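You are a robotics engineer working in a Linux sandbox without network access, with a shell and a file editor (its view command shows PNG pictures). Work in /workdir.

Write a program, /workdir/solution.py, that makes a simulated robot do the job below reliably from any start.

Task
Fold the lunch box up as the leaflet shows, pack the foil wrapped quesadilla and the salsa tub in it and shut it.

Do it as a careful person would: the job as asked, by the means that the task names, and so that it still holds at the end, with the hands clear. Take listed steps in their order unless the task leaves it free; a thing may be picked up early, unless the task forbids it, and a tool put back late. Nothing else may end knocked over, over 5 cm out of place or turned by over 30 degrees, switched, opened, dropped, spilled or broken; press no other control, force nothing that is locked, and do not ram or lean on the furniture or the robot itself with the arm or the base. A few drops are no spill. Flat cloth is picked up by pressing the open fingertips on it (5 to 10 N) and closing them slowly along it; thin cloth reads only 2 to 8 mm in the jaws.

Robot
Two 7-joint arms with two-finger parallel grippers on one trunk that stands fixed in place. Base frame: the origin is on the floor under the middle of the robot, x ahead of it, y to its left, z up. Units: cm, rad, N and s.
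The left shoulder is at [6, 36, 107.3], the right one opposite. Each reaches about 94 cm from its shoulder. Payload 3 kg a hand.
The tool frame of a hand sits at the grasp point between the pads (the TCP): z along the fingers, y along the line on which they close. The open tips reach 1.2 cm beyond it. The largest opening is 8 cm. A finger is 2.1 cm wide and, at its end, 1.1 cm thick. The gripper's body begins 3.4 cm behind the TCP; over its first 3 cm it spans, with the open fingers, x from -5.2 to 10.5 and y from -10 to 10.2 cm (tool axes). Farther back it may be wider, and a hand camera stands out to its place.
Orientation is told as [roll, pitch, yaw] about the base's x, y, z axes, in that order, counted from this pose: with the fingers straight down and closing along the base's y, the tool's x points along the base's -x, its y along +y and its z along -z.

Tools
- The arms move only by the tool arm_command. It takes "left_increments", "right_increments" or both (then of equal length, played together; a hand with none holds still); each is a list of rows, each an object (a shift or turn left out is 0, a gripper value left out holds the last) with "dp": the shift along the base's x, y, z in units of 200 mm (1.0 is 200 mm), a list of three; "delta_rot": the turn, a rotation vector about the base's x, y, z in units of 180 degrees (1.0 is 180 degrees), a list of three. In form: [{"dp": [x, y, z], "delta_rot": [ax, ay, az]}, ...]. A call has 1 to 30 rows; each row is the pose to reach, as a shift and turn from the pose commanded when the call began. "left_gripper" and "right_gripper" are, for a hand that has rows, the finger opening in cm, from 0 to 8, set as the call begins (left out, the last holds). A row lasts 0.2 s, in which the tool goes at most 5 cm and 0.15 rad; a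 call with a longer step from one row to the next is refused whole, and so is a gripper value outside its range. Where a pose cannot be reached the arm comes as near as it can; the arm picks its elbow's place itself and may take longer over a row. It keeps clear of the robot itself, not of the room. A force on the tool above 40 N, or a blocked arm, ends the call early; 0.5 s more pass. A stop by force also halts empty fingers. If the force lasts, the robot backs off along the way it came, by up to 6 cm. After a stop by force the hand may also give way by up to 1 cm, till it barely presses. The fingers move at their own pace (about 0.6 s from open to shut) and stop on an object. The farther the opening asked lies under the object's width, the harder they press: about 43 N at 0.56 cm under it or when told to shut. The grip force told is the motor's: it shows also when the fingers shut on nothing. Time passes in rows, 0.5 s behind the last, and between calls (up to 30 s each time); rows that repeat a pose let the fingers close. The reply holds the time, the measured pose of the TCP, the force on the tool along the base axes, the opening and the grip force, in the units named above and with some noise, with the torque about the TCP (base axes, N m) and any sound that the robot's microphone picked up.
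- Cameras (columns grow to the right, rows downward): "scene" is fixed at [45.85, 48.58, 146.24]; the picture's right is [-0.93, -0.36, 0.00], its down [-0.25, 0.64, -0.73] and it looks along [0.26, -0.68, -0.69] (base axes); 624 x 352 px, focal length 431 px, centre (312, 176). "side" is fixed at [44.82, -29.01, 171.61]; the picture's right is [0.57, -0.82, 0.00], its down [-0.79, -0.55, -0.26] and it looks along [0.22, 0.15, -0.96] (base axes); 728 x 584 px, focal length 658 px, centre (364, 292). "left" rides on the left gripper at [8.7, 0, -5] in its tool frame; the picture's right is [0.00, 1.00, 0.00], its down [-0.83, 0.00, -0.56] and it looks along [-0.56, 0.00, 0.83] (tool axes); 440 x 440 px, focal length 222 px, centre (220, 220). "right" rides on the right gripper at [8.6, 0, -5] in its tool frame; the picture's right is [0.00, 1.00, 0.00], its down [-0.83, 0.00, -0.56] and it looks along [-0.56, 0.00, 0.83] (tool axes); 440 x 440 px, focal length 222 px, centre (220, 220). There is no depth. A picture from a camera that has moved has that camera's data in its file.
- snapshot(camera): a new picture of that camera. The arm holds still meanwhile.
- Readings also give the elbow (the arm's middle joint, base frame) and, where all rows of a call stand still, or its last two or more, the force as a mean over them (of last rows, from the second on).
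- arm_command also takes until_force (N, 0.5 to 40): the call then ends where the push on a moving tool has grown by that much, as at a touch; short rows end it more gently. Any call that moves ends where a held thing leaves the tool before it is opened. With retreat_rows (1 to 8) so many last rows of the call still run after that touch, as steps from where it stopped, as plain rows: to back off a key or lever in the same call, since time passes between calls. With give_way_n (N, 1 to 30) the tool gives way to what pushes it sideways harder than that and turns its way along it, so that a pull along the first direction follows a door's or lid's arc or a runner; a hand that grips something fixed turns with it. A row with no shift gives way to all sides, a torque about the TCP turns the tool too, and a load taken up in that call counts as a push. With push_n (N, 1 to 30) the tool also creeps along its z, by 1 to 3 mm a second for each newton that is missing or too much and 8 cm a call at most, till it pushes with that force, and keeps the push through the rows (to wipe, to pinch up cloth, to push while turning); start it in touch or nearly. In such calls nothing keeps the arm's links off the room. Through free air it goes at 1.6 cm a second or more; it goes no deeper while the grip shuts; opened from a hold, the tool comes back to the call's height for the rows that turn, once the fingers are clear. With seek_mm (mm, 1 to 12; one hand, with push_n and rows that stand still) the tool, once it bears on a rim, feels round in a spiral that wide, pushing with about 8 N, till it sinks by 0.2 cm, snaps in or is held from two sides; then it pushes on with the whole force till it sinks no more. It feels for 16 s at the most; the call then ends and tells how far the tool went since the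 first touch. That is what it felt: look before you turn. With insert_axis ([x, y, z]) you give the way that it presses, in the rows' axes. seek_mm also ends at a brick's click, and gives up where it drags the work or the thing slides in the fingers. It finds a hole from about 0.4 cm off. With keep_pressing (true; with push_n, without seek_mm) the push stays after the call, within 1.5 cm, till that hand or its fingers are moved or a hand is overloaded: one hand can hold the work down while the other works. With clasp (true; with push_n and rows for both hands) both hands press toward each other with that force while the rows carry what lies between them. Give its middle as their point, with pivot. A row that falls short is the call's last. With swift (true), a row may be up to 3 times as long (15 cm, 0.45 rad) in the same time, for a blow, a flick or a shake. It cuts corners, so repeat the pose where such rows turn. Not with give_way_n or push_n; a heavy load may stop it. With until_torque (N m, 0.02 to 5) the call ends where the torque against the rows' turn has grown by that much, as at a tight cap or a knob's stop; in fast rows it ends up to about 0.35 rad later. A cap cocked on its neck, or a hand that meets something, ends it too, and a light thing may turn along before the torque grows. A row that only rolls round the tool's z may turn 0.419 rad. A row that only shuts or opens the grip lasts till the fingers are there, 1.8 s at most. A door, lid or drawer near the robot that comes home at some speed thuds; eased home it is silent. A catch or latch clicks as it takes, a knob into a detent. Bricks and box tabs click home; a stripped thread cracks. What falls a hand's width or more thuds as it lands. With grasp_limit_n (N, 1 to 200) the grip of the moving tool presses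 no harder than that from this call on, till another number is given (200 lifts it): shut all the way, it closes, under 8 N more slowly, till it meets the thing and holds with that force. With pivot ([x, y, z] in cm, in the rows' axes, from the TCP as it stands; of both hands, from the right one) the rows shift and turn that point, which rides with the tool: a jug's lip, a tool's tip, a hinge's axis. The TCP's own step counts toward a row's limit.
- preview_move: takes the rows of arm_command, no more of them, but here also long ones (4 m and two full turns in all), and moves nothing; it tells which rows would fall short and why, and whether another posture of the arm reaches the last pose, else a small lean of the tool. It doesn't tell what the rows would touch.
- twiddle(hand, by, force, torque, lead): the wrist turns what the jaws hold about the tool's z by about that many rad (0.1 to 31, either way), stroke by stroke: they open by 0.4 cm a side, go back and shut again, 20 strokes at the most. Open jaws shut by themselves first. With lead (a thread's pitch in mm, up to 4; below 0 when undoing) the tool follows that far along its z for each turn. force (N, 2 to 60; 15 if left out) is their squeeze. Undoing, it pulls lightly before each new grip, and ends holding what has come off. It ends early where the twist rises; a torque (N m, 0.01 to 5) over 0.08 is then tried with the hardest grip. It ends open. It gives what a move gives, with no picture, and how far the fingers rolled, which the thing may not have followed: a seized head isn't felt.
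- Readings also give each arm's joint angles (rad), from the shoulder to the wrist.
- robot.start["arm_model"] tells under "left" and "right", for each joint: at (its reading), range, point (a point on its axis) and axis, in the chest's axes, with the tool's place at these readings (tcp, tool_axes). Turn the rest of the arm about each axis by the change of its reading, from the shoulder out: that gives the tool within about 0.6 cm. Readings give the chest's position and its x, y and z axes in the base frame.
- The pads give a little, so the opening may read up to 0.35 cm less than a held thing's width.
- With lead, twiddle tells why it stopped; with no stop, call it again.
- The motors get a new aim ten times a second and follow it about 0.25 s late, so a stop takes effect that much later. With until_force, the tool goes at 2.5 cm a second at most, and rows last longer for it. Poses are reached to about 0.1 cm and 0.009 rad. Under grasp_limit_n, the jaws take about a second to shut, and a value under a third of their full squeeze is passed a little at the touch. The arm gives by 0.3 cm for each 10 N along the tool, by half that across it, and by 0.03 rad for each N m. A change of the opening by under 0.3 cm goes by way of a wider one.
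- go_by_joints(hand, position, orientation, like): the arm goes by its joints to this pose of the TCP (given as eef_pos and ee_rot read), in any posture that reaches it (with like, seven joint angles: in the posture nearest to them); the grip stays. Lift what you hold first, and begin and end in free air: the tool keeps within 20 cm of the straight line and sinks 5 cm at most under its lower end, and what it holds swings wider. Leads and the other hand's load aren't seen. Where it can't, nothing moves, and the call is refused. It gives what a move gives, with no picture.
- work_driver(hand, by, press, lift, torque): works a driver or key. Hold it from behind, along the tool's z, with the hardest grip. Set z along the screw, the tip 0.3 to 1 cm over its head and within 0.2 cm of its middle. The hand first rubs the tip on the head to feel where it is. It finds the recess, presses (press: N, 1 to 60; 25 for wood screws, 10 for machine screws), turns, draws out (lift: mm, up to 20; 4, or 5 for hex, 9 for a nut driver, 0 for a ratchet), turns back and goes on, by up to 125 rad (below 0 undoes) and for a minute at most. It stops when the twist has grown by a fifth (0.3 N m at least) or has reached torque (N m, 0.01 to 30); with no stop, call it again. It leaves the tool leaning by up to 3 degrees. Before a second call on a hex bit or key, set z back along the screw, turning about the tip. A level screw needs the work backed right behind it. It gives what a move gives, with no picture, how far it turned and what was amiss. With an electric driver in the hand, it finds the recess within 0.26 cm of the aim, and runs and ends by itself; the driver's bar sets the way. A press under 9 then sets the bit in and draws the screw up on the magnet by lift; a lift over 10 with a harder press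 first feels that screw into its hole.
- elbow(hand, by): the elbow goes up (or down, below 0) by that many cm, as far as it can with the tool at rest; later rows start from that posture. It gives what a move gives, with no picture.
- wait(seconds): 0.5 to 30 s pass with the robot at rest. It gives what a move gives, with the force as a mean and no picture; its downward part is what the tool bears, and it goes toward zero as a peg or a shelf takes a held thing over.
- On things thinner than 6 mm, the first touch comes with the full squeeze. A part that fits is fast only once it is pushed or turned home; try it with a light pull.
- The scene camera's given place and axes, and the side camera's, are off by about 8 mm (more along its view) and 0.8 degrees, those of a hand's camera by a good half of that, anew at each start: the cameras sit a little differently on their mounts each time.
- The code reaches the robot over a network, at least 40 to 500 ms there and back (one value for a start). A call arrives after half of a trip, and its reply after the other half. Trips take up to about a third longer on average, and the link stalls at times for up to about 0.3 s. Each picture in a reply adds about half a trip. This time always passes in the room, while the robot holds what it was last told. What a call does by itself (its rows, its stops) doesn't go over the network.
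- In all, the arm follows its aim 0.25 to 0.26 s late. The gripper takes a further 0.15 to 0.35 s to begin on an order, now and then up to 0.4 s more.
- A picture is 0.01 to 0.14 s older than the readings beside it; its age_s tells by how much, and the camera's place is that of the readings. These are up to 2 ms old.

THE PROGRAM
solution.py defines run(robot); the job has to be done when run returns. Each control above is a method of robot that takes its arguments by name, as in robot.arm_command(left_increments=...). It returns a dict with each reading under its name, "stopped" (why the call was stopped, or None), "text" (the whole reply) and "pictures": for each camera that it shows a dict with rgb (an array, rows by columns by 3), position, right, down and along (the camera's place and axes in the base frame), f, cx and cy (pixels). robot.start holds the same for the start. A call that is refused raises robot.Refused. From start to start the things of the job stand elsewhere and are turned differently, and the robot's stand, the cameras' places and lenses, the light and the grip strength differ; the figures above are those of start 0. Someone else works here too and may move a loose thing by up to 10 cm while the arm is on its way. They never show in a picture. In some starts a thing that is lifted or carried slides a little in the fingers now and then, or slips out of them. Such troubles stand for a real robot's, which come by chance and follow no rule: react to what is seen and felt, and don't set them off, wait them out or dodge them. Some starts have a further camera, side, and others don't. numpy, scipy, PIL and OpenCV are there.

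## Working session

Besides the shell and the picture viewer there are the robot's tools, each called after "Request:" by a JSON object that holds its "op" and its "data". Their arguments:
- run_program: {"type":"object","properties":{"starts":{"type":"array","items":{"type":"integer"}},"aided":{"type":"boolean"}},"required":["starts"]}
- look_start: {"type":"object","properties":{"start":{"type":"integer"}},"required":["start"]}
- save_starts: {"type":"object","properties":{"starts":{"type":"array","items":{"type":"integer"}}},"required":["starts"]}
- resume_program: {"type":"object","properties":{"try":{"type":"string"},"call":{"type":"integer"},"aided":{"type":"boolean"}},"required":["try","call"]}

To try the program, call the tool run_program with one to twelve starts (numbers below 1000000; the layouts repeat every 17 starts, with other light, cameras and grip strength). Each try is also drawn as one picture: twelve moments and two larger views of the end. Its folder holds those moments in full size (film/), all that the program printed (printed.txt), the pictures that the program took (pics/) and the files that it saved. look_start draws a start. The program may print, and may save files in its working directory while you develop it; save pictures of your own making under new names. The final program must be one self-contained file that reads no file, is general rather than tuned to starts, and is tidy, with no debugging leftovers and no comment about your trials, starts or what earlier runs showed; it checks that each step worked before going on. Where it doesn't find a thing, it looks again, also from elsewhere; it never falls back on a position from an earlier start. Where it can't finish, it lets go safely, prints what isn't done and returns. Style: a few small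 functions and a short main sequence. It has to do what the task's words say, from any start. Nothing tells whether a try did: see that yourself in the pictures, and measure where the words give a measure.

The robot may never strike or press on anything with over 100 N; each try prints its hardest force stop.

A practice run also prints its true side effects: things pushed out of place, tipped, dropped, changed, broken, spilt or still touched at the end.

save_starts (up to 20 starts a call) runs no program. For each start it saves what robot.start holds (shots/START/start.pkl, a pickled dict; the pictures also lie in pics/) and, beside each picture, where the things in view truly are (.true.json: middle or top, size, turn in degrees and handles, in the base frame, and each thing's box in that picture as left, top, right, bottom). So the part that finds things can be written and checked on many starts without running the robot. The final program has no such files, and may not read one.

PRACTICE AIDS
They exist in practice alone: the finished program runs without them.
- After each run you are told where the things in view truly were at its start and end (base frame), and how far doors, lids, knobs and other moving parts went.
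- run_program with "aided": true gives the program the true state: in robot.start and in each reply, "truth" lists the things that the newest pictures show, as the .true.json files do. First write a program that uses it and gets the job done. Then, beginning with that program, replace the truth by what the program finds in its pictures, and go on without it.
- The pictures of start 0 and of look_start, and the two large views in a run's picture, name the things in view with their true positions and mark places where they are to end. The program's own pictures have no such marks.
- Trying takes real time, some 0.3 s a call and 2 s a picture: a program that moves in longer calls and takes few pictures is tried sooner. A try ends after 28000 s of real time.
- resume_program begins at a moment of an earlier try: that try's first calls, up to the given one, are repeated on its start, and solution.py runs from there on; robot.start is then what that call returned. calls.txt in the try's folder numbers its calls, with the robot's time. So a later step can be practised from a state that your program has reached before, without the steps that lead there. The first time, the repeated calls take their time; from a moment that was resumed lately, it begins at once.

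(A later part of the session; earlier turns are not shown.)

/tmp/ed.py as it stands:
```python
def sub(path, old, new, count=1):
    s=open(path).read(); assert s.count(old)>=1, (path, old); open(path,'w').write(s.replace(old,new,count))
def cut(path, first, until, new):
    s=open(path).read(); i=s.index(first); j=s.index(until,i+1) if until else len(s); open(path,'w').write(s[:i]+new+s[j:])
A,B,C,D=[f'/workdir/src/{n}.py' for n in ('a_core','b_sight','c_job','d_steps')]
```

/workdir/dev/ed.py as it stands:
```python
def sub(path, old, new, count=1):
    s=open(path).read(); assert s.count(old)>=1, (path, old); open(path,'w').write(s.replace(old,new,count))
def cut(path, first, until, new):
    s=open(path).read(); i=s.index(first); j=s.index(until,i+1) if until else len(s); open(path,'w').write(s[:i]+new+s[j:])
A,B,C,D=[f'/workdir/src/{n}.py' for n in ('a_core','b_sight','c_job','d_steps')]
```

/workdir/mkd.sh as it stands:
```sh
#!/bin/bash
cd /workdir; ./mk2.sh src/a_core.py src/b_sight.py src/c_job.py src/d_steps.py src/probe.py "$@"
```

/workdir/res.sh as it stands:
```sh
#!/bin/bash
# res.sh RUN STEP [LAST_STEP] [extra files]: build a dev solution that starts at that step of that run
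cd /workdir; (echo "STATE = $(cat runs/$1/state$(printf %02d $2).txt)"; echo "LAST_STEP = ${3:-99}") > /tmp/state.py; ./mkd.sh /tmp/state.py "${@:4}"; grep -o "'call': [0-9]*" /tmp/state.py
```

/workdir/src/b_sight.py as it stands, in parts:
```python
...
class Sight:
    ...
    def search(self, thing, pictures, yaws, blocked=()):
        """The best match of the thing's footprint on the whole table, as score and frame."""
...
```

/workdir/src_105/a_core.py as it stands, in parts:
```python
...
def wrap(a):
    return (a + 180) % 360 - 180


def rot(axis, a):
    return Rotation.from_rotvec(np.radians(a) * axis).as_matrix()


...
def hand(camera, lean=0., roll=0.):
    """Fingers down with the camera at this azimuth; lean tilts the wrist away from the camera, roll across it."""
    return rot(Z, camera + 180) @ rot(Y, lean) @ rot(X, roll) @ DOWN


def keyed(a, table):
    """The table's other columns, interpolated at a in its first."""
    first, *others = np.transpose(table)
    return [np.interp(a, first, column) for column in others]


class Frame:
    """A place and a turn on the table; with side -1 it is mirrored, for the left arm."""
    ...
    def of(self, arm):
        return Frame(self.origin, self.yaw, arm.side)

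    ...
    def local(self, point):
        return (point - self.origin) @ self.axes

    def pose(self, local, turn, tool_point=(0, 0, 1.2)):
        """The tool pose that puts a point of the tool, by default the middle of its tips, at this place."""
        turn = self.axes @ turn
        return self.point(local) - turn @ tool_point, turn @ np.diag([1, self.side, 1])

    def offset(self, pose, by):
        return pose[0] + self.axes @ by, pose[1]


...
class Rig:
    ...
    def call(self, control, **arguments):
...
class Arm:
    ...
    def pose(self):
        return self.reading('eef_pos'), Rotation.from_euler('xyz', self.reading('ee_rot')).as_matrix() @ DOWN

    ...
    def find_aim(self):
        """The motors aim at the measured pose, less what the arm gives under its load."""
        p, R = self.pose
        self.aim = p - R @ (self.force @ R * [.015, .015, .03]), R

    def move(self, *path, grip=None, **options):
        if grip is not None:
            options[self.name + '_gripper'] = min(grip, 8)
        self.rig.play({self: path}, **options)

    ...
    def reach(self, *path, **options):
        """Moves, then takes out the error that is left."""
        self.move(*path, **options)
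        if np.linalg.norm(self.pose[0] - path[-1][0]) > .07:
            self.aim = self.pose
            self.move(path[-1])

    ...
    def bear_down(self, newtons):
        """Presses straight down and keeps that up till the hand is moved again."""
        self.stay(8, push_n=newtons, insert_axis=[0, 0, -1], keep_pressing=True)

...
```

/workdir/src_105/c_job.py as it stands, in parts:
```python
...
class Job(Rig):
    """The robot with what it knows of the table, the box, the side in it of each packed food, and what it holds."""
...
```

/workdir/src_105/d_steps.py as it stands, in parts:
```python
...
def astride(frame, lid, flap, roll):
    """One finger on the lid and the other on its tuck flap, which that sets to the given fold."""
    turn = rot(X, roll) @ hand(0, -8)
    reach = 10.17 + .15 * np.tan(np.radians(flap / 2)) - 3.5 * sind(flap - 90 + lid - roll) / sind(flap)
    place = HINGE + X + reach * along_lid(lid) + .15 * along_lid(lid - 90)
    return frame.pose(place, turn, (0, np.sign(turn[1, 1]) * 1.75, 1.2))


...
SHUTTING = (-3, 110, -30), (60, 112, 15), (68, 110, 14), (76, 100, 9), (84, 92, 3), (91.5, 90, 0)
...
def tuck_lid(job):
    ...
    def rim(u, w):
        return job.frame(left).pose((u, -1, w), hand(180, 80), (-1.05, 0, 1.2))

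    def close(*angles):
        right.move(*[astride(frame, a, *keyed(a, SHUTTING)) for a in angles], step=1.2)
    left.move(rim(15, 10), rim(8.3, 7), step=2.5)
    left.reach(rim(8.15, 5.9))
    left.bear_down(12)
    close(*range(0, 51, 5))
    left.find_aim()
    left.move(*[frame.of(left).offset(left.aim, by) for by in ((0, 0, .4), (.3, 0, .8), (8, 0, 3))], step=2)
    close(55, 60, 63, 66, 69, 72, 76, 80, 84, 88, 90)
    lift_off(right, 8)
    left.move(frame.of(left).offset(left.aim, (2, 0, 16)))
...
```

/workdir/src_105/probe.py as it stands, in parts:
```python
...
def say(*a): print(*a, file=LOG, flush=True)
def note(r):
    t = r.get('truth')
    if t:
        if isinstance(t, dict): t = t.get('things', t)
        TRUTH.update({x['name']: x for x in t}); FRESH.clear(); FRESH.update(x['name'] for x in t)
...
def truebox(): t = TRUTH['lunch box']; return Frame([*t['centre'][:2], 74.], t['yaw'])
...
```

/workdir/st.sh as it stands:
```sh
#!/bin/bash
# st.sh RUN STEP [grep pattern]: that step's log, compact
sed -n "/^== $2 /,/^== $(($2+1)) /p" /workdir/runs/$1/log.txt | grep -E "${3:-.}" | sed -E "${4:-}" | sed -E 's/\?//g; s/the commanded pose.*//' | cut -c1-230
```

View /tmp/v1.png

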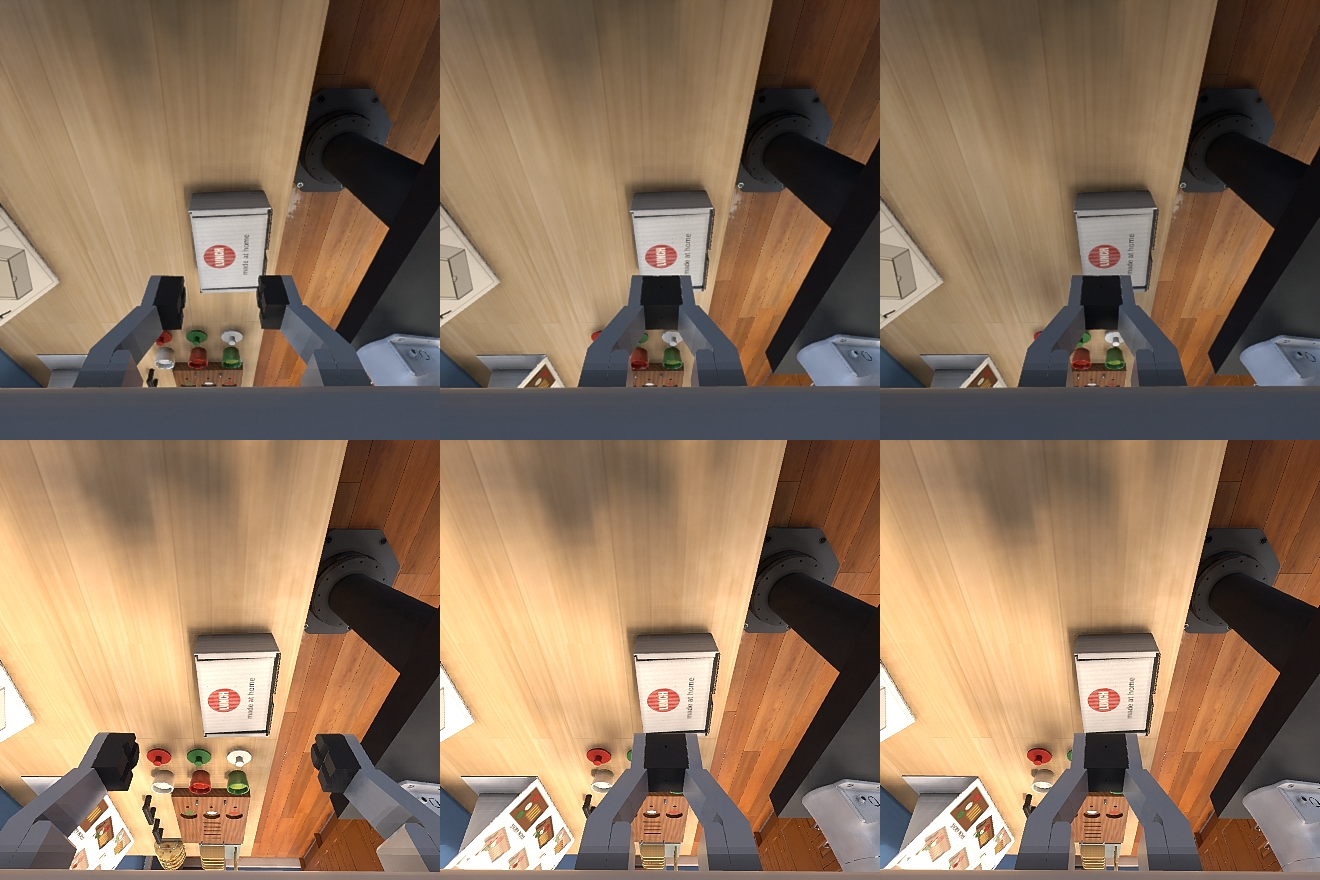

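```bash
cd /workdir && sed -n 424,446p runs/105_start109/calls.txt; cat runs/105_start109/printed.txt | cut -c1-300; ./st.sh 106_start109 15; cat mk2.sh
```

```text
424 688.1 s arm_command
425 689.2 s arm_command
426 692.6 s go_by_joints
427 692.6 s snapshot
428 694.2 s arm_command
429 696.7 s go_by_joints
430 698.0 s arm_command
431 701.0 s arm_command
432 702.7 s arm_command
433 704.3 s arm_command
434 706.1 s arm_command
435 706.8 s arm_command
436 707.6 s arm_command
437 709.8 s arm_command
438 713.1 s arm_command
439 714.4 s arm_command
440 715.9 s arm_command
441 718.4 s arm_command
442 719.7 s arm_command
443 720.7 s arm_command
444 721.9 s arm_command
445 722.6 s arm_command
446 723.4 s arm_command
Stopped: the lid hangs half open. Not done: shut lid
== 15 shut_lid t 664.3
[408] tuck_lid:6 r[13.5 4.8 24.2] F[0.5 -0.6 -0.6] g5.05 | BW=86 FW=87 LBE=89 LFE=89 LIW=87 LLW=172 LOW=89 LWT=92 LID=3 RBE=89 RFE=89 RIW=88 RLW=103 ROW=89 RWT=91 @48.8,-5.4,-87 Q(2.0,0.1,1.2) T(-2.6,-0.6,1.3)
[409] tuck_lid:6 r[14.5 0.6 24.2] F[-0.1 0.9 -0.8] g5.05 | BW=86 FW=87 LBE=89 LFE=89 LIW=87 LLW=172 LOW=89 LWT=92 LID=3 RBE=89 RFE=89 RIW=88 RLW=103 ROW=89 RWT=91 @48.8,-5.5,-86 Q(1.9,0.1,1.2) T(-2.7,-0.5,1.3)
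[410] tuck_lid:6 | BW=86 FW=87 LBE=89 LFE=89 LIW=87 LLW=172 LOW=89 LWT=92 LID=3 RBE=89 RFE=89 RIW=88 RLW=103 ROW=89 RWT=91 @48.8,-5.5,-86 Q(1.9,0.1,1.1) T(-2.7,-0.5,1.3)
   FIT tuck_lid:6 lunch box q=0.94 err [-0.06  0.17  0.  ] -0.9 prior [-0.58 -0.3 ] lid 1/3
[411] tuck_lid:10 r[14.5 0.6 24.2] F[-0.5 0.4 0.4] g3.54 | BW=86 FW=87 LBE=89 LFE=89 LIW=87 LLW=172 LOW=89 LWT=92 LID=3 RBE=89 RFE=89 RIW=88 RLW=103 ROW=89 RWT=91 @48.8,-5.5,-86 Q(1.9,0.1,1.1) T(-2.7,-0.5,1.3)
[412] tuck_lid:10 r[1.3 11.2 23.5] F[-1.0 0.2 -0.2] g3.54 | BW=86 FW=87 LBE=89 LFE=89 LIW=87 LLW=172 LOW=89 LWT=92 LID=3 RBE=89 RFE=89 RIW=88 RLW=103 ROW=89 RWT=91 @48.8,-5.5,-86 Q(1.9,0.1,1.2) T(-2.7,-0.6,1.3)
[413] tuck_lid:10 r[1.3 11.2 18.3] F[0.6 -0.6 -0.6] g3.54 | BW=86 FW=87 LBE=89 LFE=89 LIW=87 LLW=172 LOW=89 LWT=92 LID=3 RBE=89 RFE=89 RIW=88 RLW=103 ROW=89 RWT=91 @48.8,-5.5,-86 Q(2.0,0.1,1.2) T(-2.7,-0.6,1.3)
[414] tuck_lid:11 r[1.2 5.5 14.8] F[0.7 -0.2 4.6] g3.55 | BW=86 FW=87 LBE=89 LFE=89 LIW=87 LLW=172 LOW=89 LWT=92 LID=4 RBE=89 RFE=89 RIW=88 RLW=103 ROW=89 RWT=91 TF=111 @48.7,-5.4,-88 Q(2.0,0.0,1.1) T(-2.7,-0.6,1.3)
[415] leave_wing:1 l[6.2 5.5 12.1] F[-0.4 -0.8 -0.1] g5.02 r[1.2 5.4 14.8] F[0.3 -1.5 4.0] g3.59 | BW=86 FW=87 LBE=89 LFE=89 LIW=87 LLW=136 LOW=89 LWT=92 LID=4 RBE=89 RFE=89 RIW=88 RLW=103 ROW=89 RWT=91 TF=111 @48.7,-5.4,-88 Q(2.0
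[416] leave_wing:2 l[14.2 5.4 13.1] F[-0.5 0.2 0.1] g5.02 r[1.2 5.4 14.8] F[0.3 -1.0 3.9] g3.59 | BW=86 FW=87 LBE=89 LFE=89 LIW=87 LLW=103 LOW=89 LWT=92 LID=4 RBE=89 RFE=89 RIW=88 RLW=103 ROW=89 RWT=91 TF=112 @48.7,-5.4,-88 Q(2.0,
[417] tuck_lid:19 l[9.3 -1.0 8.2] F[-0.3 0.5 -0.1] g5.02 r[1.2 5.4 14.8] F[-2.4 -0.9 4.6] g3.59 | BW=86 FW=87 LBE=89 LFE=89 LIW=87 LLW=103 LOW=89 LWT=92 LID=4 RBE=89 RFE=89 RIW=88 RLW=103 ROW=89 RWT=91 TF=112 @48.7,-5.4,-88 Q(2.0,
[418] tuck_lid:20 l[9.1 -1.0 7.1] F[-0.5 0.1 0.1] g5.02 r[1.2 5.4 14.8] F[0.5 -1.0 3.9] g3.59 | BW=86 FW=87 LBE=89 LFE=89 LIW=87 LLW=103 LOW=89 LWT=92 LID=4 RBE=89 RFE=89 RIW=88 RLW=103 ROW=89 RWT=91 TF=112 @48.7,-5.4,-88 Q(2.0,0.
[419] tuck_lid:20 l[9.1 -0.9 7.1] F[1.1 -0.5 0.2] g5.02 r[1.2 5.4 14.8] F[0.6 -1.0 2.9] g3.55 | BW=86 FW=87 LBE=89 LFE=89 LIW=87 LLW=103 LOW=89 LWT=92 LID=4 RBE=89 RFE=89 RIW=88 RLW=103 ROW=89 RWT=91 TF=112 @48.7,-5.4,-88 Q(2.0,0.
[420] tuck_lid:21 l[9.0 -0.8 6.6] F[-1.0 -0.1 11.9] g5.02 r[1.1 5.4 14.8] F[-0.5 -0.5 3.7] g3.55 | BW=86 FW=87 LBE=89 LFE=89 LIW=87 LLW=103 LOW=89 LWT=92 LID=4 RBE=89 RFE=89 RIW=88 RLW=103 ROW=89 RWT=91 TF=112 @48.7,-5.4,-88 Q(2.0
[421] close:1 l[9.0 -0.9 6.6] F[-0.4 -0.0 12.3] g5.02 r[1.2 -1.5 10.9] F[0.4 -2.4 6.6] g3.58 | BW=86 FW=87 LBE=89 LFE=89 LIW=87 LLW=103 LOW=89 LWT=92 LID=48 RBE=89 RFE=89 RIW=88 RLW=103 ROW=89 RWT=91 TF=118 @48.8,-5.4,-88 Q(2.0,-0
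[422] tuck_lid:24 l[17.1 -1.1 9.2] F[-0.3 -0.0 0.3] g5.02 r[1.2 -1.5 10.9] F[0.4 -1.6 5.4] g3.58 | BW=89 FW=87 LBE=89 LFE=89 LIW=87 LLW=103 LOW=89 LWT=92 LID=48 RBE=89 RFE=89 RIW=88 RLW=103 ROW=89 RWT=91 TF=118 @48.8,-5.4,-88 Q(2.
[423] close:1 r[1.1 -3.4 6.8] F[1.8 -0.9 0.1] g3.45 | BW=89 FW=87 LBE=89 LFE=89 LIW=87 LLW=103 LOW=89 LWT=92 LID=91 RBE=89 RFE=89 RIW=88 RLW=103 ROW=89 RWT=91 TF=88 @49.3,-5.5,-88 Q(2.1,-0.1,1.1) T(-2.8,-0.8,1.3)
   STOP stopped in row 11 (right hand): the held thing left the tool; 
[424] close:1 r[1.1 -3.3 6.6] F[-0.9 -0.6 0.3] g3.48 | BW=89 FW=87 LBE=89 LFE=89 LIW=87 LLW=103 LOW=89 LWT=92 LID=92 RBE=89 RFE=89 RIW=88 RLW=103 ROW=89 RWT=91 TF=87 @49.3,-5.5,-88 Q(2.1,-0.1,1.1) T(-2.8,-0.8,1.3)
[425] tuck_lid:26 r[1.1 -3.3 8.1] F[0.2 -0.0 -1.1] g3.46 | BW=89 FW=87 LBE=89 LFE=89 LIW=87 LLW=103 LOW=89 LWT=92 LID=92 RBE=89 RFE=89 RIW=88 RLW=103 ROW=89 RWT=91 TF=87 @49.3,-5.5,-88 Q(2.1,-0.1,1.1) T(-2.8,-0.8,1.3)
[426] tuck_lid:26 r[1.2 -3.3 16.1] F[0.5 0.6 -0.2] g3.46 | BW=89 FW=87 LBE=89 LFE=89 LIW=87 LLW=103 LOW=89 LWT=92 LID=92 RBE=89 RFE=89 RIW=88 RLW=103 ROW=89 RWT=91 TF=87 @49.3,-5.5,-88 Q(2.1,-0.1,1.1) T(-2.8,-0.8,1.3)
[427] tuck_lid:27 l[19.3 -1.8 25.2] F[-0.1 -0.1 0.1] g5.02 r[1.2 -3.2 16.1] F[-0.1 1.0 -0.1] g3.46 | BW=89 FW=87 LBE=89 LFE=89 LIW=87 LLW=103 LOW=89 LWT=92 LID=92 RBE=89 RFE=89 RIW=88 RLW=103 ROW=89 RWT=91 TF=87 @49.3,-5.5,-88 Q(2
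[428] see_lid_down:2 r[1.2 -3.3 24.2] F[-0.3 0.1 -0.8] g3.46 | BW=89 FW=87 LBE=89 LFE=89 LIW=87 LLW=103 LOW=89 LWT=92 LID=92 RBE=89 RFE=89 RIW=88 RLW=103 ROW=89 RWT=91 TF=87 @49.3,-5.5,-88 Q(2.1,-0.1,1.1) T(-2.8,-0.8,1.3)
[429] see_lid_down:2 r[15.0 1.2 24.2] F[-1.0 -0.2 -0.4] g3.46 | BW=89 FW=87 LBE=89 LFE=89 LIW=87 LLW=103 LOW=89 LWT=92 LID=92 RBE=89 RFE=89 RIW=88 RLW=103 ROW=89 RWT=91 TF=87 @49.3,-5.5,-88 Q(2.1,-0.1,1.1) T(-2.8,-0.8,1.3)
[430] see_lid_down:4 | BW=89 FW=87 LBE=89 LFE=89 LIW=87 LLW=103 LOW=89 LWT=92 LID=92 RBE=89 RFE=89 RIW=88 RLW=103 ROW=89 RWT=91 TF=87 @49.3,-5.5,-88 Q(2.1,-0.1,1.1) T(-2.8,-0.8,1.3)
[431] shut_lid:6 r[15.0 1.2 24.2] F[0.1 -0.1 0.2] g0.00 | BW=89 FW=87 LBE=89 LFE=89 LIW=87 LLW=103 LOW=89 LWT=92 LID=92 RBE=89 RFE=89 RIW=88 RLW=103 ROW=89 RWT=91 TF=87 @49.3,-5.5,-88 Q(2.1,-0.1,1.1) T(-2.8,-0.8,1.3)
[432] shut_lid:6 r[0.1 -3.2 12.6] F[0.3 -0.6 -0.4] g0.00 | BW=89 FW=87 LBE=89 LFE=89 LIW=87 LLW=103 LOW=89 LWT=92 LID=92 RBE=89 RFE=89 RIW=88 RLW=103 ROW=89 RWT=91 TF=87 @49.3,-5.5,-88 Q(2.1,-0.1,1.1) T(-2.8,-0.8,1.3)
[433] shut_lid:6 r[0.1 -3.2 8.7] F[-0.8 0.1 0.1] g0.00 | BW=89 FW=87 LBE=89 LFE=89 LIW=87 LLW=103 LOW=89 LWT=92 LID=92 RBE=89 RFE=89 RIW=88 RLW=103 ROW=89 RWT=91 TF=87 @49.3,-5.5,-88 Q(2.1,-0.1,1.1) T(-2.8,-0.8,1.3)
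[434] shut_lid:7 r[-0.0 -3.2 6.3] F[1.7 -1.3 7.6] g0.00 | BW=89 FW=87 LBE=89 LFE=89 LIW=87 LLW=103 LOW=89 LWT=92 LID=94 RBE=89 RFE=89 RIW=88 RLW=103 ROW=89 RWT=91 TF=85 @49.3,-5.4,-88 Q(2.1,-0.1,1.1) T(-2.7,-0.7,1.3)
[435] shut_lid:9 r[-0.1 -3.2 7.6] F[-0.4 0.4 -0.3] g0.00 | BW=89 FW=87 LBE=89 LFE=89 LIW=87 LLW=103 LOW=89 LWT=92 LID=94 RBE=89 RFE=89 RIW=88 RLW=103 ROW=89 RWT=91 TF=86 @49.3,-5.4,-88 Q(2.1,-0.1,1.1) T(-2.7,-0.7,1.3)
[436] see_lid_down:2 l[19.2 -1.8 25.2] F[1.0 0.3 0.6] g5.02 r[0.0 -3.1 24.1] F[0.1 0.6 -0.6] g0.00 | BW=89 FW=87 LBE=89 LFE=89 LIW=87 LLW=103 LOW=89 LWT=92 LID=94 RBE=89 RFE=89 RIW=88 RLW=103 ROW=89 RWT=91 TF=86 @49.3,-5.4,-88 Q(2
[437] see_lid_down:2 l[19.2 -1.8 25.2] F[-0.4 0.3 0.4] g5.02 r[15.1 1.4 24.2] F[-0.7 0.7 -0.2] g0.00 | BW=89 FW=87 LBE=89 LFE=89 LIW=87 LLW=103 LOW=89 LWT=92 LID=94 RBE=89 RFE=89 RIW=88 RLW=103 ROW=89 RWT=91 TF=86 @49.3,-5.4,-88 Q
[438] see_lid_down:4 | BW=89 FW=87 LBE=89 LFE=89 LIW=87 LLW=103 LOW=89 LWT=92 LID=94 RBE=89 RFE=89 RIW=88 RLW=103 ROW=89 RWT=91 TF=86 @49.3,-5.4,-88 Q(2.1,-0.1,1.1) T(-2.7,-0.7,1.3)
#!/bin/bash
cd /workdir; cat "$@" > solution.py; python3 -m py_compile solution.py
```

```bash
cd /workdir && cat > /tmp/exp1.py <<'EOF'

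def run(robot):
    robot.start = dict(robot.start)
    job = Job(robot); left, right = job.arms
    note(robot.start)
    for c in ('scene', 'left', 'right'):
        job.call('snapshot', camera=c)
    p, R = right.pose
    right.find_aim(); left.find_aim()
    # the believed frame, from the hand's pose
    f0 = Frame((0, 0, 0), 0); q, S = astride(f0, 50, *keyed(50, SHUTTING))
    A = R @ S.T; yaw = np.degrees(np.arctan2(A[1, 0], A[0, 0]))
    frame = Frame(right.aim[0] - rot(Z, yaw) @ q, yaw)
    B = truebox(); say('believed', B.local(frame.origin), wrap(yaw - B.yaw), TRUTH['lunch box'])
    for a in (55, 58, 61, 63, 65, 67, 69, 71, 73, 76, 80):
        try:
            right.move(astride(frame, a, *keyed(a, SHUTTING)), step=1.2)
        except Failed:
            break
        say('a', a)
        if np.linalg.norm(right.force) > 14:
            break
    for c in ('scene', 'left', 'right'):
        job.call('snapshot', camera=c)
EOF
./mkd.sh /tmp/exp1.py
```

```text
(no output)
```

Request:
{"op": "resume_program", "data": {"try": "105_start109", "call": 440, "aided": true}}

```text
start 109: the program ran to its end; ended at 714 s after 17 calls; force stops 4, the hardest at 43 N; side effects: lunch flap is still touched; picture: runs/107_start109/film.png
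truly, at the start (base frame, cm): lunch box middle [38.1, -20.1, 74.1], turned -79.0 degrees; foil wrapped quesadilla middle [51.6, -40.3, 74.8], turned -141.0 degrees; lunch box inside top [38.5, -20.0, 74.3], turned -79.0 degrees; salsa tub middle [36.2, -51.5, 75.0], turned -162.0 degrees; lunch box right inner wall middle [41.4, -36.4, 74.1], turned to 0.0 degrees (shut 90.0, open 0.0); lunch box right wall top middle [40.8, -33.6, 74.1], turned to 0.0 degrees (shut 90.0, open 0.0); lunch box left back ear middle [43.7, -8.5, 74.1], turned to 0.0 degrees (shut 90.0, open 0.0); lunch box left lid wing middle [51.6, -8.2, 74.1], turned to 0.0 degrees (shut 90.0, open 0.0); lunch box right outer wall middle [40.3, -30.8, 74.1], turned to -0.0 degrees (shut 90.0, open 0.0); lunch box right front ear middle [32.6, -31.7, 74.1], turned to -0.0 degrees (shut 90.0, open 0.0); lunch box back wall middle [45.8, -18.6, 74.1], turned to -0.0 degrees (shut 90.0, open 0.0); lunch box lid middle [53.3, -17.1, 74.1], turned to -0.0 degrees (shut 90.0, open 0.0); lunch box left outer wall middle [36.0, -9.4, 74.1], turned to -0.0 degrees (shut 90.0, open 0.0); lunch box left wall top middle [35.4, -6.6, 74.1], turned to 0.0 degrees (shut 90.0, open 0.0); lunch box right back ear middle [47.7, -28.7, 74.1], turned to 0.0 degrees (shut 90.0, open 0.0); lunch box left inner wall middle [34.9, -3.8, 74.1], turned to 0.0 degrees (shut 90.0, open 0.0)
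truly, at the end (base frame, cm): lunch box middle [36.0, -9.1, 75.1], turned -87.0 degrees; foil wrapped quesadilla middle [51.9, -17.4, 74.8], turned -124.0 degrees; lunch box inside top [36.4, -9.1, 75.1], turned -87.0 degrees; salsa tub middle [40.1, -15.3, 75.6], turned -83.0 degrees; lunch box tuck flap middle [49.0, -8.5, 86.8], turned to 102.5 degrees (shut 90.0, open 0.0); lunch box lid middle [47.8, -8.5, 81.9], turned to 3.1 degrees (shut 90.0, open 0.0); lunch box left lid wing middle [47.4, 0.5, 82.0], turned to -0.9 degrees (shut 90.0, open 0.0); lunch box right lid wing middle [46.8, -16.0, 83.1], turned to 84.2 degrees (shut 90.0, open 0.0); lunch box back wall middle [42.9, -8.8, 76.1], turned to 57.8 degrees (shut 90.0, open 0.0); red lid middle [51.0, 25.0, 75.2], turned 88.0 degrees; green lid middle [39.8, 21.4, 75.2], turned 79.0 degrees; lunch box left back ear middle [40.9, 0.3, 77.2], turned to 57.0 degrees (shut 90.0, open 0.0); salsa cup middle [41.8, 29.8, 75.7], turned 90.0 degrees; lunch box right back ear middle [41.6, -17.5, 77.4], turned to 73.2 degrees (shut 90.0, open 0.0); white lid middle [33.0, 21.2, 75.2], turned 90.0 degrees; lunch box right inner wall middle [37.6, -19.5, 81.2], turned to 67.6 degrees (shut 90.0, open 0.0)
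truly, parts that move: lunch box right inner wall turns from 90 (shut) to 0 (open) degrees: 0 at the start, -40.3 to 115.4 on the way, 67.6 at the end; lunch box right wall top turns from 90 (shut) to 0 (open) degrees: 0 at the start, -21 to 29.8 on the way, 17.8 at the end; lunch box left back ear turns from 90 (shut) to 0 (open) degrees: 0 at the start, -2.5 to 138.3 on the way, 57 at the end; lunch box left lid wing turns from 90 (shut) to 0 (open) degrees: 0 at the start, -8.9 to 2.5 on the way, -0.9 at the end; lunch box right outer wall turns from 90 (shut) to 0 (open) degrees: -0 at the start, -0 to 90.3 on the way, 48.1 at the end; lunch box right front ear turns from 90 (shut) to 0 (open) degrees: -0 at the start, -0 to 172 on the way, 90.6 at the end; lunch box back wall turns from 90 (shut) to 0 (open) degrees: -0 at the start, -0 to 137.2 on the way, 57.8 at the end; lunch box lid turns from 90 (shut) to 0 (open) degrees: -0 at the start, -3.2 to 12.3 on the way, 3.1 at the end
```

```bash
cd /workdir; for d in runs/09[0-9]_start* runs/10[0-6]_start*; do [ -f $d/log.txt ] || continue; grep -q "close:1" $d/log.txt || continue; python3 - $d <<'EOF'
import sys,re
d=sys.argv[1]; L=open(d+'/log.txt').read().split('== 15')[-1].split('\n')
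o=d[5:]
for l in L:
    if 'FIT tuck_lid' in l: o+=' err'+re.search(r'err (\[.*?\] \S+)',l).group(1).replace('  ',' ')
    if re.match(r'\[\d+\] (tuck_lid:(11|21|24)|close:1)',l):
        g=lambda k:(re.search(k+r'=(-?\d+)',l) or [0,'0'])[1]
        m=re.search(r'@([\d.]+),(-?[\d.]+),(-?\d+)',l)
        if m: o+=f" |L{g('LID')} T{g('TF')} {m[1]}"
print(o[:230])
EOF
done
```

```text
091_start13 |L46 T118 48.7 |L82 T95 49.2
091_start3 |L47 T116 48.5 |L84 T93 49.0 |L85 T92 49.0
092_start1 err[-0.09 0.06 -0.02] -0.4 |L49 T116 48.2 |L92 T87 48.6 |L92 T87 48.5
092_start15 err[-0.17 0.25 -0.01] -0.9 |L49 T118 48.5 |L91 T88 49.0 |L92 T87 49.0
092_start16 err[0.18 0.15 0. ] 0.0 |L50 T115 48.5 |L85 T92 49.0 |L92 T86 49.0
092_start4 err[-0.03 0.31 0. ] -1.2 |L49 T115 48.6 |L88 T90 49.0 |L92 T87 49.0
092_start5 err[0.02 0.15 0. ] -0.1 |L49 T116 48.6 |L91 T88 49.1 |L92 T88 49.1
092_start6 err[-0.1  0.12 -0.01] -0.6 |L46 T118 48.5 |L83 T94 48.9 |L85 T92 49.0
092_start7 err[ 0.02 0.07 -0.01] -0.7 |L51 T113 48.5 |L87 T91 48.9 |L92 T86 48.9
092_start9 err[-0.09 0.1 -0.02] -0.9 |L47 T116 48.1 |L84 T93 48.6 |L88 T89 48.6
094_start34 err[-0.12 0.13 -0.02] -1.1 |L47 T118 48.4 |L91 T88 49.0 |L92 T87 49.0
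094_start37 err[0.04 0.19 0. ] -0.3 |L47 T116 49.0 |L89 T89 49.5 |L91 T88 49.5
094_start40 err[-0.07 0.2 -0.02] -0.2 |L46 T118 48.8 |L90 T90 49.3 |L90 T90 49.3
094_start42 err[ 0.03 0.08 -0.01] -0.4 |L44 T118 48.4 |L88 T91 49.0 |L89 T90 49.0
094_start45 err[0.01 0.24 0. ] -0.8 |L46 T117 49.3 |L89 T90 49.9 |L90 T89 49.9
094_start46 err[ 0.03 0.18 -0.03] -0.6 |L42 T118 48.5 |L66 T102 49.5 |L90 T89 49.3
094_start47 err[-0.15 0.18 -0.01] -0.2 |L50 T114 49.3 |L87 T91 49.7 |L92 T87 49.7
097_start36 err[ 0.15 0.23 -0.02] -0.6 |L44 T118 48.9 |L89 T90 49.5 |L90 T90 49.5
097_start43 err[ 0.05 0.21 -0.01] -1.2 |L43 T118 48.9 |L89 T90 49.7 |L89 T90 49.7
097_start48 err[ 0.19 0.21 -0.02] -0.1 |L50 T118 48.7 |L90 T88 49.3 |L92 T87 49.3
097_start52 err[ 0.01 0.25 -0.01] -0.7 |L43 T118 48.2 |L91 T88 49.5 |L91 T88 49.2
097_start53 err[ 0.09 0.11 -0.01] -0.4 |L48 T115 48.5 |L88 T91 49.0 |L92 T87 49.0
097_start55 err[-0.02 0.23 -0.01] -1.0 |L48 T118 49.0 |L92 T87 49.5 |L92 T87 49.5
097_start56 err[-0.08 0.16 0.01] -1.3 |L50 T114 48.9 |L88 T90 49.3 |L92 T86 49.3
097_start67 err[-0.04 0.09 0.01] -0.6 |L50 T115 48.7 |L84 T93 49.1 |L92 T87 49.1
098_start41 err[ 0.02 0.2 -0.03] -0.3 |L4 T107 49.0 |L5 T109 49.0 |L50 T115 49.0 |L50 T115 49.0 |L86 T91 49.5 |L93 T86 49.5
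098_start44 err[0.19 0.14 0. ] -0.0 |L5 T107 48.2 |L5 T108 48.2 |L46 T118 48.2 |L46 T118 48.2 |L88 T91 48.9 |L90 T89 48.9
098_start58 err[-0.07 0.22 -0.03] -0.5 |L4 T111 48.9 |L5 T112 48.9 |L49 T116 48.9 |L49 T116 48.9 |L91 T88 49.3 |L92 T87 49.4
098_start66 err[ 0.1  0.24 -0.03] -0.6 |L4 T113 48.8 |L4 T114 48.9 |L49 T118 48.9 |L49 T118 48.9 |L89 T89 49.4 |L92 T87 49.4
098_start68 err[-0.06 0.12 -0.02] -1.0 |L3 T110 48.5 |L3 T110 48.5 |L45 T118 48.5 |L46 T118 48.6 |L86 T92 49.1 |L90 T89 49.1
098_start71 err[ 0.03 0.11 -0.01] -0.1 |L3 T108 48.9 |L4 T110 48.9 |L45 T118 48.9 |L45 T118 48.9 |L87 T92 49.4 |L90 T89 49.4
098_start74 err[ 0.02 0.14 -0.01] -0.4 |L4 T109 49.0 |L4 T111 49.1 |L47 T118 49.1 |L48 T117 49.1 |L91 T88 49.6 |L91 T88 49.6
098_start76 err[-0.06 0.22 0. ] -0.8 |L5 T109 48.6 |L5 T110 48.6 |L48 T118 48.6 |L48 T118 48.6 |L92 T87 49.1 |L92 T87 49.1
098_start81 err[ 0.01 0.21 -0.02] -1.1 |L4 T110 48.8 |L5 T111 48.8 |L47 T118 48.8 |L48 T118 48.8 |L90 T89 49.4 |L91 T88 49.4
098_start82 err[-0.04 0.15 -0.02] -0.4 |L3 T111 49.2 |L4 T113 49.2 |L45 T118 49.2 |L46 T118 49.3 |L88 T91 49.8 |L90 T90 49.8
103_start82 err[-0.08 0.11 -0.02] -0.2 |L4 T107 49.6 |L4 T109 49.7 |L48 T117 49.7 |L48 T117 49.7 |L84 T94 50.2 |L86 T91 50.2
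104_start101 err[-0.03 0.24 -0.01] -0.5 |L4 T110 49.0 |L4 T112 49.0 |L51 T113 49.0 |L51 T113 49.0 |L86 T91 49.4 |L93 T86 49.4
104_start83 err[-0.11 0.15 -0.01] 0.0 |L4 T108 48.6 |L3 T110 48.6 |L46 T118 48.6 |L46 T118 48.7 |L83 T94 49.1 |L85 T92 49.2
104_start86 err[0.07 0.25 0. ] -1.3 |L4 T107 48.8 |L4 T110 48.8 |L44 T107 48.8 |L45 T118 48.8 |L75 T98 49.4 |L84 T94 49.5
104_start87 err[ 0.02 0.16 -0.03] -0.5 |L4 T111 48.8 |L4 T113 48.8 |L47 T118 48.8 |L47 T118 48.8 |L84 T93 49.3 |L87 T90 49.3
104_start88 err[-0.12 0.07 0. ] -0.8 |L5 T110 48.5 |L5 T112 48.5 |L48 T118 48.5 |L48 T118 48.6 |L90 T88 49.1 |L92 T87 49.1
104_start89 err[ 0.07 0.26 -0.02] -1.3 |L4 T109 48.6 |L4 T111 48.7 |L43 T118 48.7 |L43 T118 48.8 |L82 T96 49.4 |L84 T93 49.4
104_start90 err[-0.04 0.13 0.02] -0.2 |L4 T110 47.0 |L4 T112 47.0 |L47 T118 47.0 |L47 T118 47.0 |L90 T88 47.6 |L91 T88 47.6
104_start91 err[ 0.06 0.14 -0.01] -0.6 |L4 T111 48.7 |L4 T111 48.7 |L43 T118 48.7 |L44 T118 48.8 |L82 T96 49.3 |L84 T94 49.3
104_start94 err[ 0.02 0.26 -0.01] -0.8 |L4 T110 48.6 |L5 T113 48.6 |L44 T118 48.6 |L46 T118 48.8 |L82 T96 49.3 |L83 T94 49.4
104_start95 err[0.13 0.09 0. ] -0.9 |L6 T108 48.6 |L5 T109 48.7 |L49 T117 48.7 |L49 T118 48.7 |L84 T93 49.1 |L87 T90 49.1
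104_start96 err[-0.  0.33 -0.01] -0.5 |L3 T112 48.6 |L4 T112 48.6 |L46 T118 48.6 |L47 T118 48.8 |L83 T94 49.2 |L85 T92 49.2
104_start97 err[ 0.03 0.09 -0.02] -1.2 |L4 T108 49.0 |L4 T110 49.0 |L48 T116 49.0 |L48 T116 49.0 |L90 T88 49.4 |L92 T87 49.5
106_start109 err[-0.06 0.17 0. ] -0.9 |L4 T111 48.7 |L4 T112 48.7 |L48 T118 48.8 |L48 T118 48.8 |L91 T88 49.3 |L92 T87 49.3
```

```bash
cd /workdir && python3 - <<'EOF'
exec(open('/workdir/dev/ed.py').read())
sub(D,"""        return job.frame(left).pose((u, -1, w), hand(180, 80), (-1.05, 0, 1.2))

    def close(*angles):
        right.move(*[astride(frame, a, *keyed(a, SHUTTING)) for a in angles], step=1.2)
    left.move(rim(15, 10), rim(8.3, 7), step=2.5)
    left.reach(rim(8.15, 5.9))
    left.bear_down(12)
    close(*range(0, 51, 5))
    left.find_aim()
    left.move(*[frame.of(left).offset(left.aim, by) for by in ((0, 0, .4), (.3, 0, .8), (8, 0, 3))], step=2)
    close(55, 60, 63, 66, 69, 72, 76, 80, 84, 88, 90)
""","""        return job.frame(left).pose((u, -2.4, w), hand(180, 80), (-1.05, 0, 1.2))

    def close(*angles):
        right.move(*[astride(frame, a, *keyed(a, SHUTTING)) for a in angles], step=1.2)
    left.move(rim(15, 10), rim(8.3, 7), step=2.5, grip=2.5)
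    left.reach(rim(8.15, 5.9))
    left.bear_down(12)
    close(*range(0, 51, 5))
    for a in (55, 60, 64, 68, 72, 75):
        close(a)
    left.find_aim()
    left.move(*[frame.of(left).offset(left.aim, by) for by in ((0, 0, .4), (.3, 0, .8), (8, 0, 3))], step=2)
    for a in (78, 81, 84, 87, 90):
        close(a)
""")
EOF
./mkd.sh; python3 dev/m2.py 109 0 15 2>&1 | tail -12 | cut -c1-200; ./res.sh 106_start109 15
```

```text
Traceback (most recent call last):
  File "/workdir/dev/m2.py", line 78, in <module>
    job=setup(st); hk=m.hook
  File "/workdir/dev/m2.py", line 26, in setup
    m=MK.Mock(st); T=common.truth(st); RIGHT={26.2:-53,21.2:-58,16.2:-63}.get(T.get('white lid',{}).get('centre',[0,26.2])[1],-53)
  File "/workdir/dev/mock.py", line 10, in __init__
    S = pickle.load(open(f'/workdir/shots/{st}/start.pkl', 'rb')); s.S = S; s.M = S['arm_model']; s.CH = np.array(S['chest position'])
                    ~~~~^^^^^^^^^^^^^^^^^^^^^^^^^^^^^^^^^^^^^^^^
FileNotFoundError: [Errno 2] No such file or directory: '/workdir/shots/109/start.pkl'
'call': 407
```

```bash
cd /workdir && ./mkd.sh; python3 dev/m2.py 7 0 15 2>&1 | tail -12 | cut -c1-200; ./res.sh 106_start109 15
```

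```text
    7 fold_wing:7<fold_wings:10 l body/LLW=-1.8; l bbox/LLW=-0.4;
7 15 shut_lid 39 calls 50 s
    7 tuck_lid:11<shut_lid:4 r body/TF=-1.6; r bbox/TF=-0.1;
    7 tuck_lid:22<shut_lid:4 r body/TF=-2.6; r bbox/TF=-1.1; r body/LID=-0.3;
    7 tuck_lid:24<shut_lid:4 r body/LID=-0.5; r body/TF=-0.6; j6=0.0;
    7 tuck_lid:28<shut_lid:4 r body/LID=-1.4; r body/TF=-1.4; j6=0.12;
    7 lift_off:1<tuck_lid:29 r body/LID=-1.4; r body/TF=-1.4;
    7 lift_off:3<tuck_lid:29 r body/LID=0.1; r body/TF=-1.3;
    7 view:2<see_lid_down:2 r body/TF=-1.2;
    7 shut_lid:6 rJ body/TF=-2.2; rJ body/LID=0.5; r body/LID=-1.4; r body/TF=-1.3;
    7 lift_off:1<shut_lid:9 r body/LID=-1.4; r body/TF=-1.3;
right end -58 total 416 605
'call': 407
```

Request:
{"op": "resume_program", "data": {"try": "106_start109", "call": 407, "aided": true}}

```text
start 109: the program ran to its end; ended at 715 s after 40 calls; force stops 0; side effects: none; picture: runs/108_start109/film.png
truly, at the start (base frame, cm): lunch box middle [38.1, -20.1, 74.1], turned -79.0 degrees; foil wrapped quesadilla middle [51.6, -40.3, 74.8], turned -141.0 degrees; lunch box inside top [38.5, -20.0, 74.3], turned -79.0 degrees; salsa tub middle [36.2, -51.5, 75.0], turned -162.0 degrees; lunch box right inner wall middle [41.4, -36.4, 74.1], turned to 0.0 degrees (shut 90.0, open 0.0); lunch box right wall top middle [40.8, -33.6, 74.1], turned to 0.0 degrees (shut 90.0, open 0.0); lunch box left back ear middle [43.7, -8.5, 74.1], turned to 0.0 degrees (shut 90.0, open 0.0); lunch box left lid wing middle [51.6, -8.2, 74.1], turned to 0.0 degrees (shut 90.0, open 0.0); lunch box right outer wall middle [40.3, -30.8, 74.1], turned to -0.0 degrees (shut 90.0, open 0.0); lunch box right front ear middle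 [32.6, -31.7, 74.1], turned to -0.0 degrees (shut 90.0, open 0.0); lunch box back wall middle [45.8, -18.6, 74.1], turned to -0.0 degrees (shut 90.0, open 0.0); lunch box lid middle [53.3, -17.1, 74.1], turned to -0.0 degrees (shut 90.0, open 0.0); lunch box left outer wall middle [36.0, -9.4, 74.1], turned to -0.0 degrees (shut 90.0, open 0.0); lunch box left wall top middle [35.4, -6.6, 74.1], turned to 0.0 degrees (shut 90.0, open 0.0); lunch box right back ear middle [47.7, -28.7, 74.1], turned to 0.0 degrees (shut 90.0, open 0.0); lunch box left inner wall middle [34.9, -3.8, 74.1], turned to 0.0 degrees (shut 90.0, open 0.0)
truly, at the end (base frame, cm): lunch box middle [49.4, -4.9, 74.1], turned -86.0 degrees; foil wrapped quesadilla middle [49.6, -7.1, 75.1], turned -175.0 degrees; lunch box inside top [49.8, -4.9, 74.3], turned -86.0 degrees; salsa tub middle [48.6, -2.3, 75.3], turned -88.0 degrees; lunch box right wall top middle [49.9, -12.9, 79.3], turned to 90.4 degrees (shut 90.0, open 0.0); lunch box right outer wall middle [49.9, -13.3, 76.7], turned to 89.4 degrees (shut 90.0, open 0.0); lunch box right lid wing middle [49.9, -11.7, 77.2], turned to 103.1 degrees (shut 90.0, open 0.0); lunch box right inner wall middle [49.9, -12.6, 76.7], turned to 88.8 degrees (shut 90.0, open 0.0); lunch box right back ear middle [52.9, -12.7, 76.5], turned to 89.4 degrees (shut 90.0, open 0.0); lunch box left wall top middle [48.8, 3.1, 79.2], turned to 91.6 degrees (shut 90.0, open 0.0); lunch box right front ear middle [46.8, -13.1, 76.7], turned to 89.4 degrees (shut 90.0, open 0.0); lunch box lid middle [49.5, -4.9, 79.0], turned to 92.2 degrees (shut 90.0, open 0.0); lunch box left outer wall middle [48.8, 3.4, 76.7], turned to 89.4 degrees (shut 90.0,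 open 0.0); lunch box left front ear middle [45.7, 2.9, 76.7], turned to 89.4 degrees (shut 90.0, open 0.0); lunch box left lid wing middle [49.0, 1.8, 77.2], turned to 103.2 degrees (shut 90.0, open 0.0); lunch box left inner wall middle [48.9, 2.7, 76.7], turned to 87.6 degrees (shut 90.0, open 0.0)
truly, parts that move: lunch box right inner wall turns from 90 (shut) to 0 (open) degrees: 0 at the start, 0 to 110.8 on the way, 88.8 at the end; lunch box right wall top turns from 90 (shut) to 0 (open) degrees: 0 at the start, 0 to 92.5 on the way, 90.4 at the end; lunch box left back ear turns from 90 (shut) to 0 (open) degrees: 0 at the start, -3.2 to 161.9 on the way, 89.4 at the end; lunch box left lid wing turns from 90 (shut) to 0 (open) degrees: 0 at the start, -0.4 to 172 on the way, 103.2 at the end; lunch box right outer wall turns from 90 (shut) to 0 (open) degrees: -0 at the start, -0.1 to 90.5 on the way, 89.4 at the end; lunch box right front ear turns from 90 (shut) to 0 (open) degrees: -0 at the start, -0 to 166.2 on the way, 89.4 at the end; lunch box back wall turns from 90 (shut) to 0 (open) degrees: -0 at the start, -0 to 137.8 on the way, 90.4 at the end; lunch box lid turns from 90 (shut) to 0 (open) degrees: -0 at the start, -0.4 to 92.2 on the way, 92.2 at the end
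The lunch box is folded, packed and shut.
```

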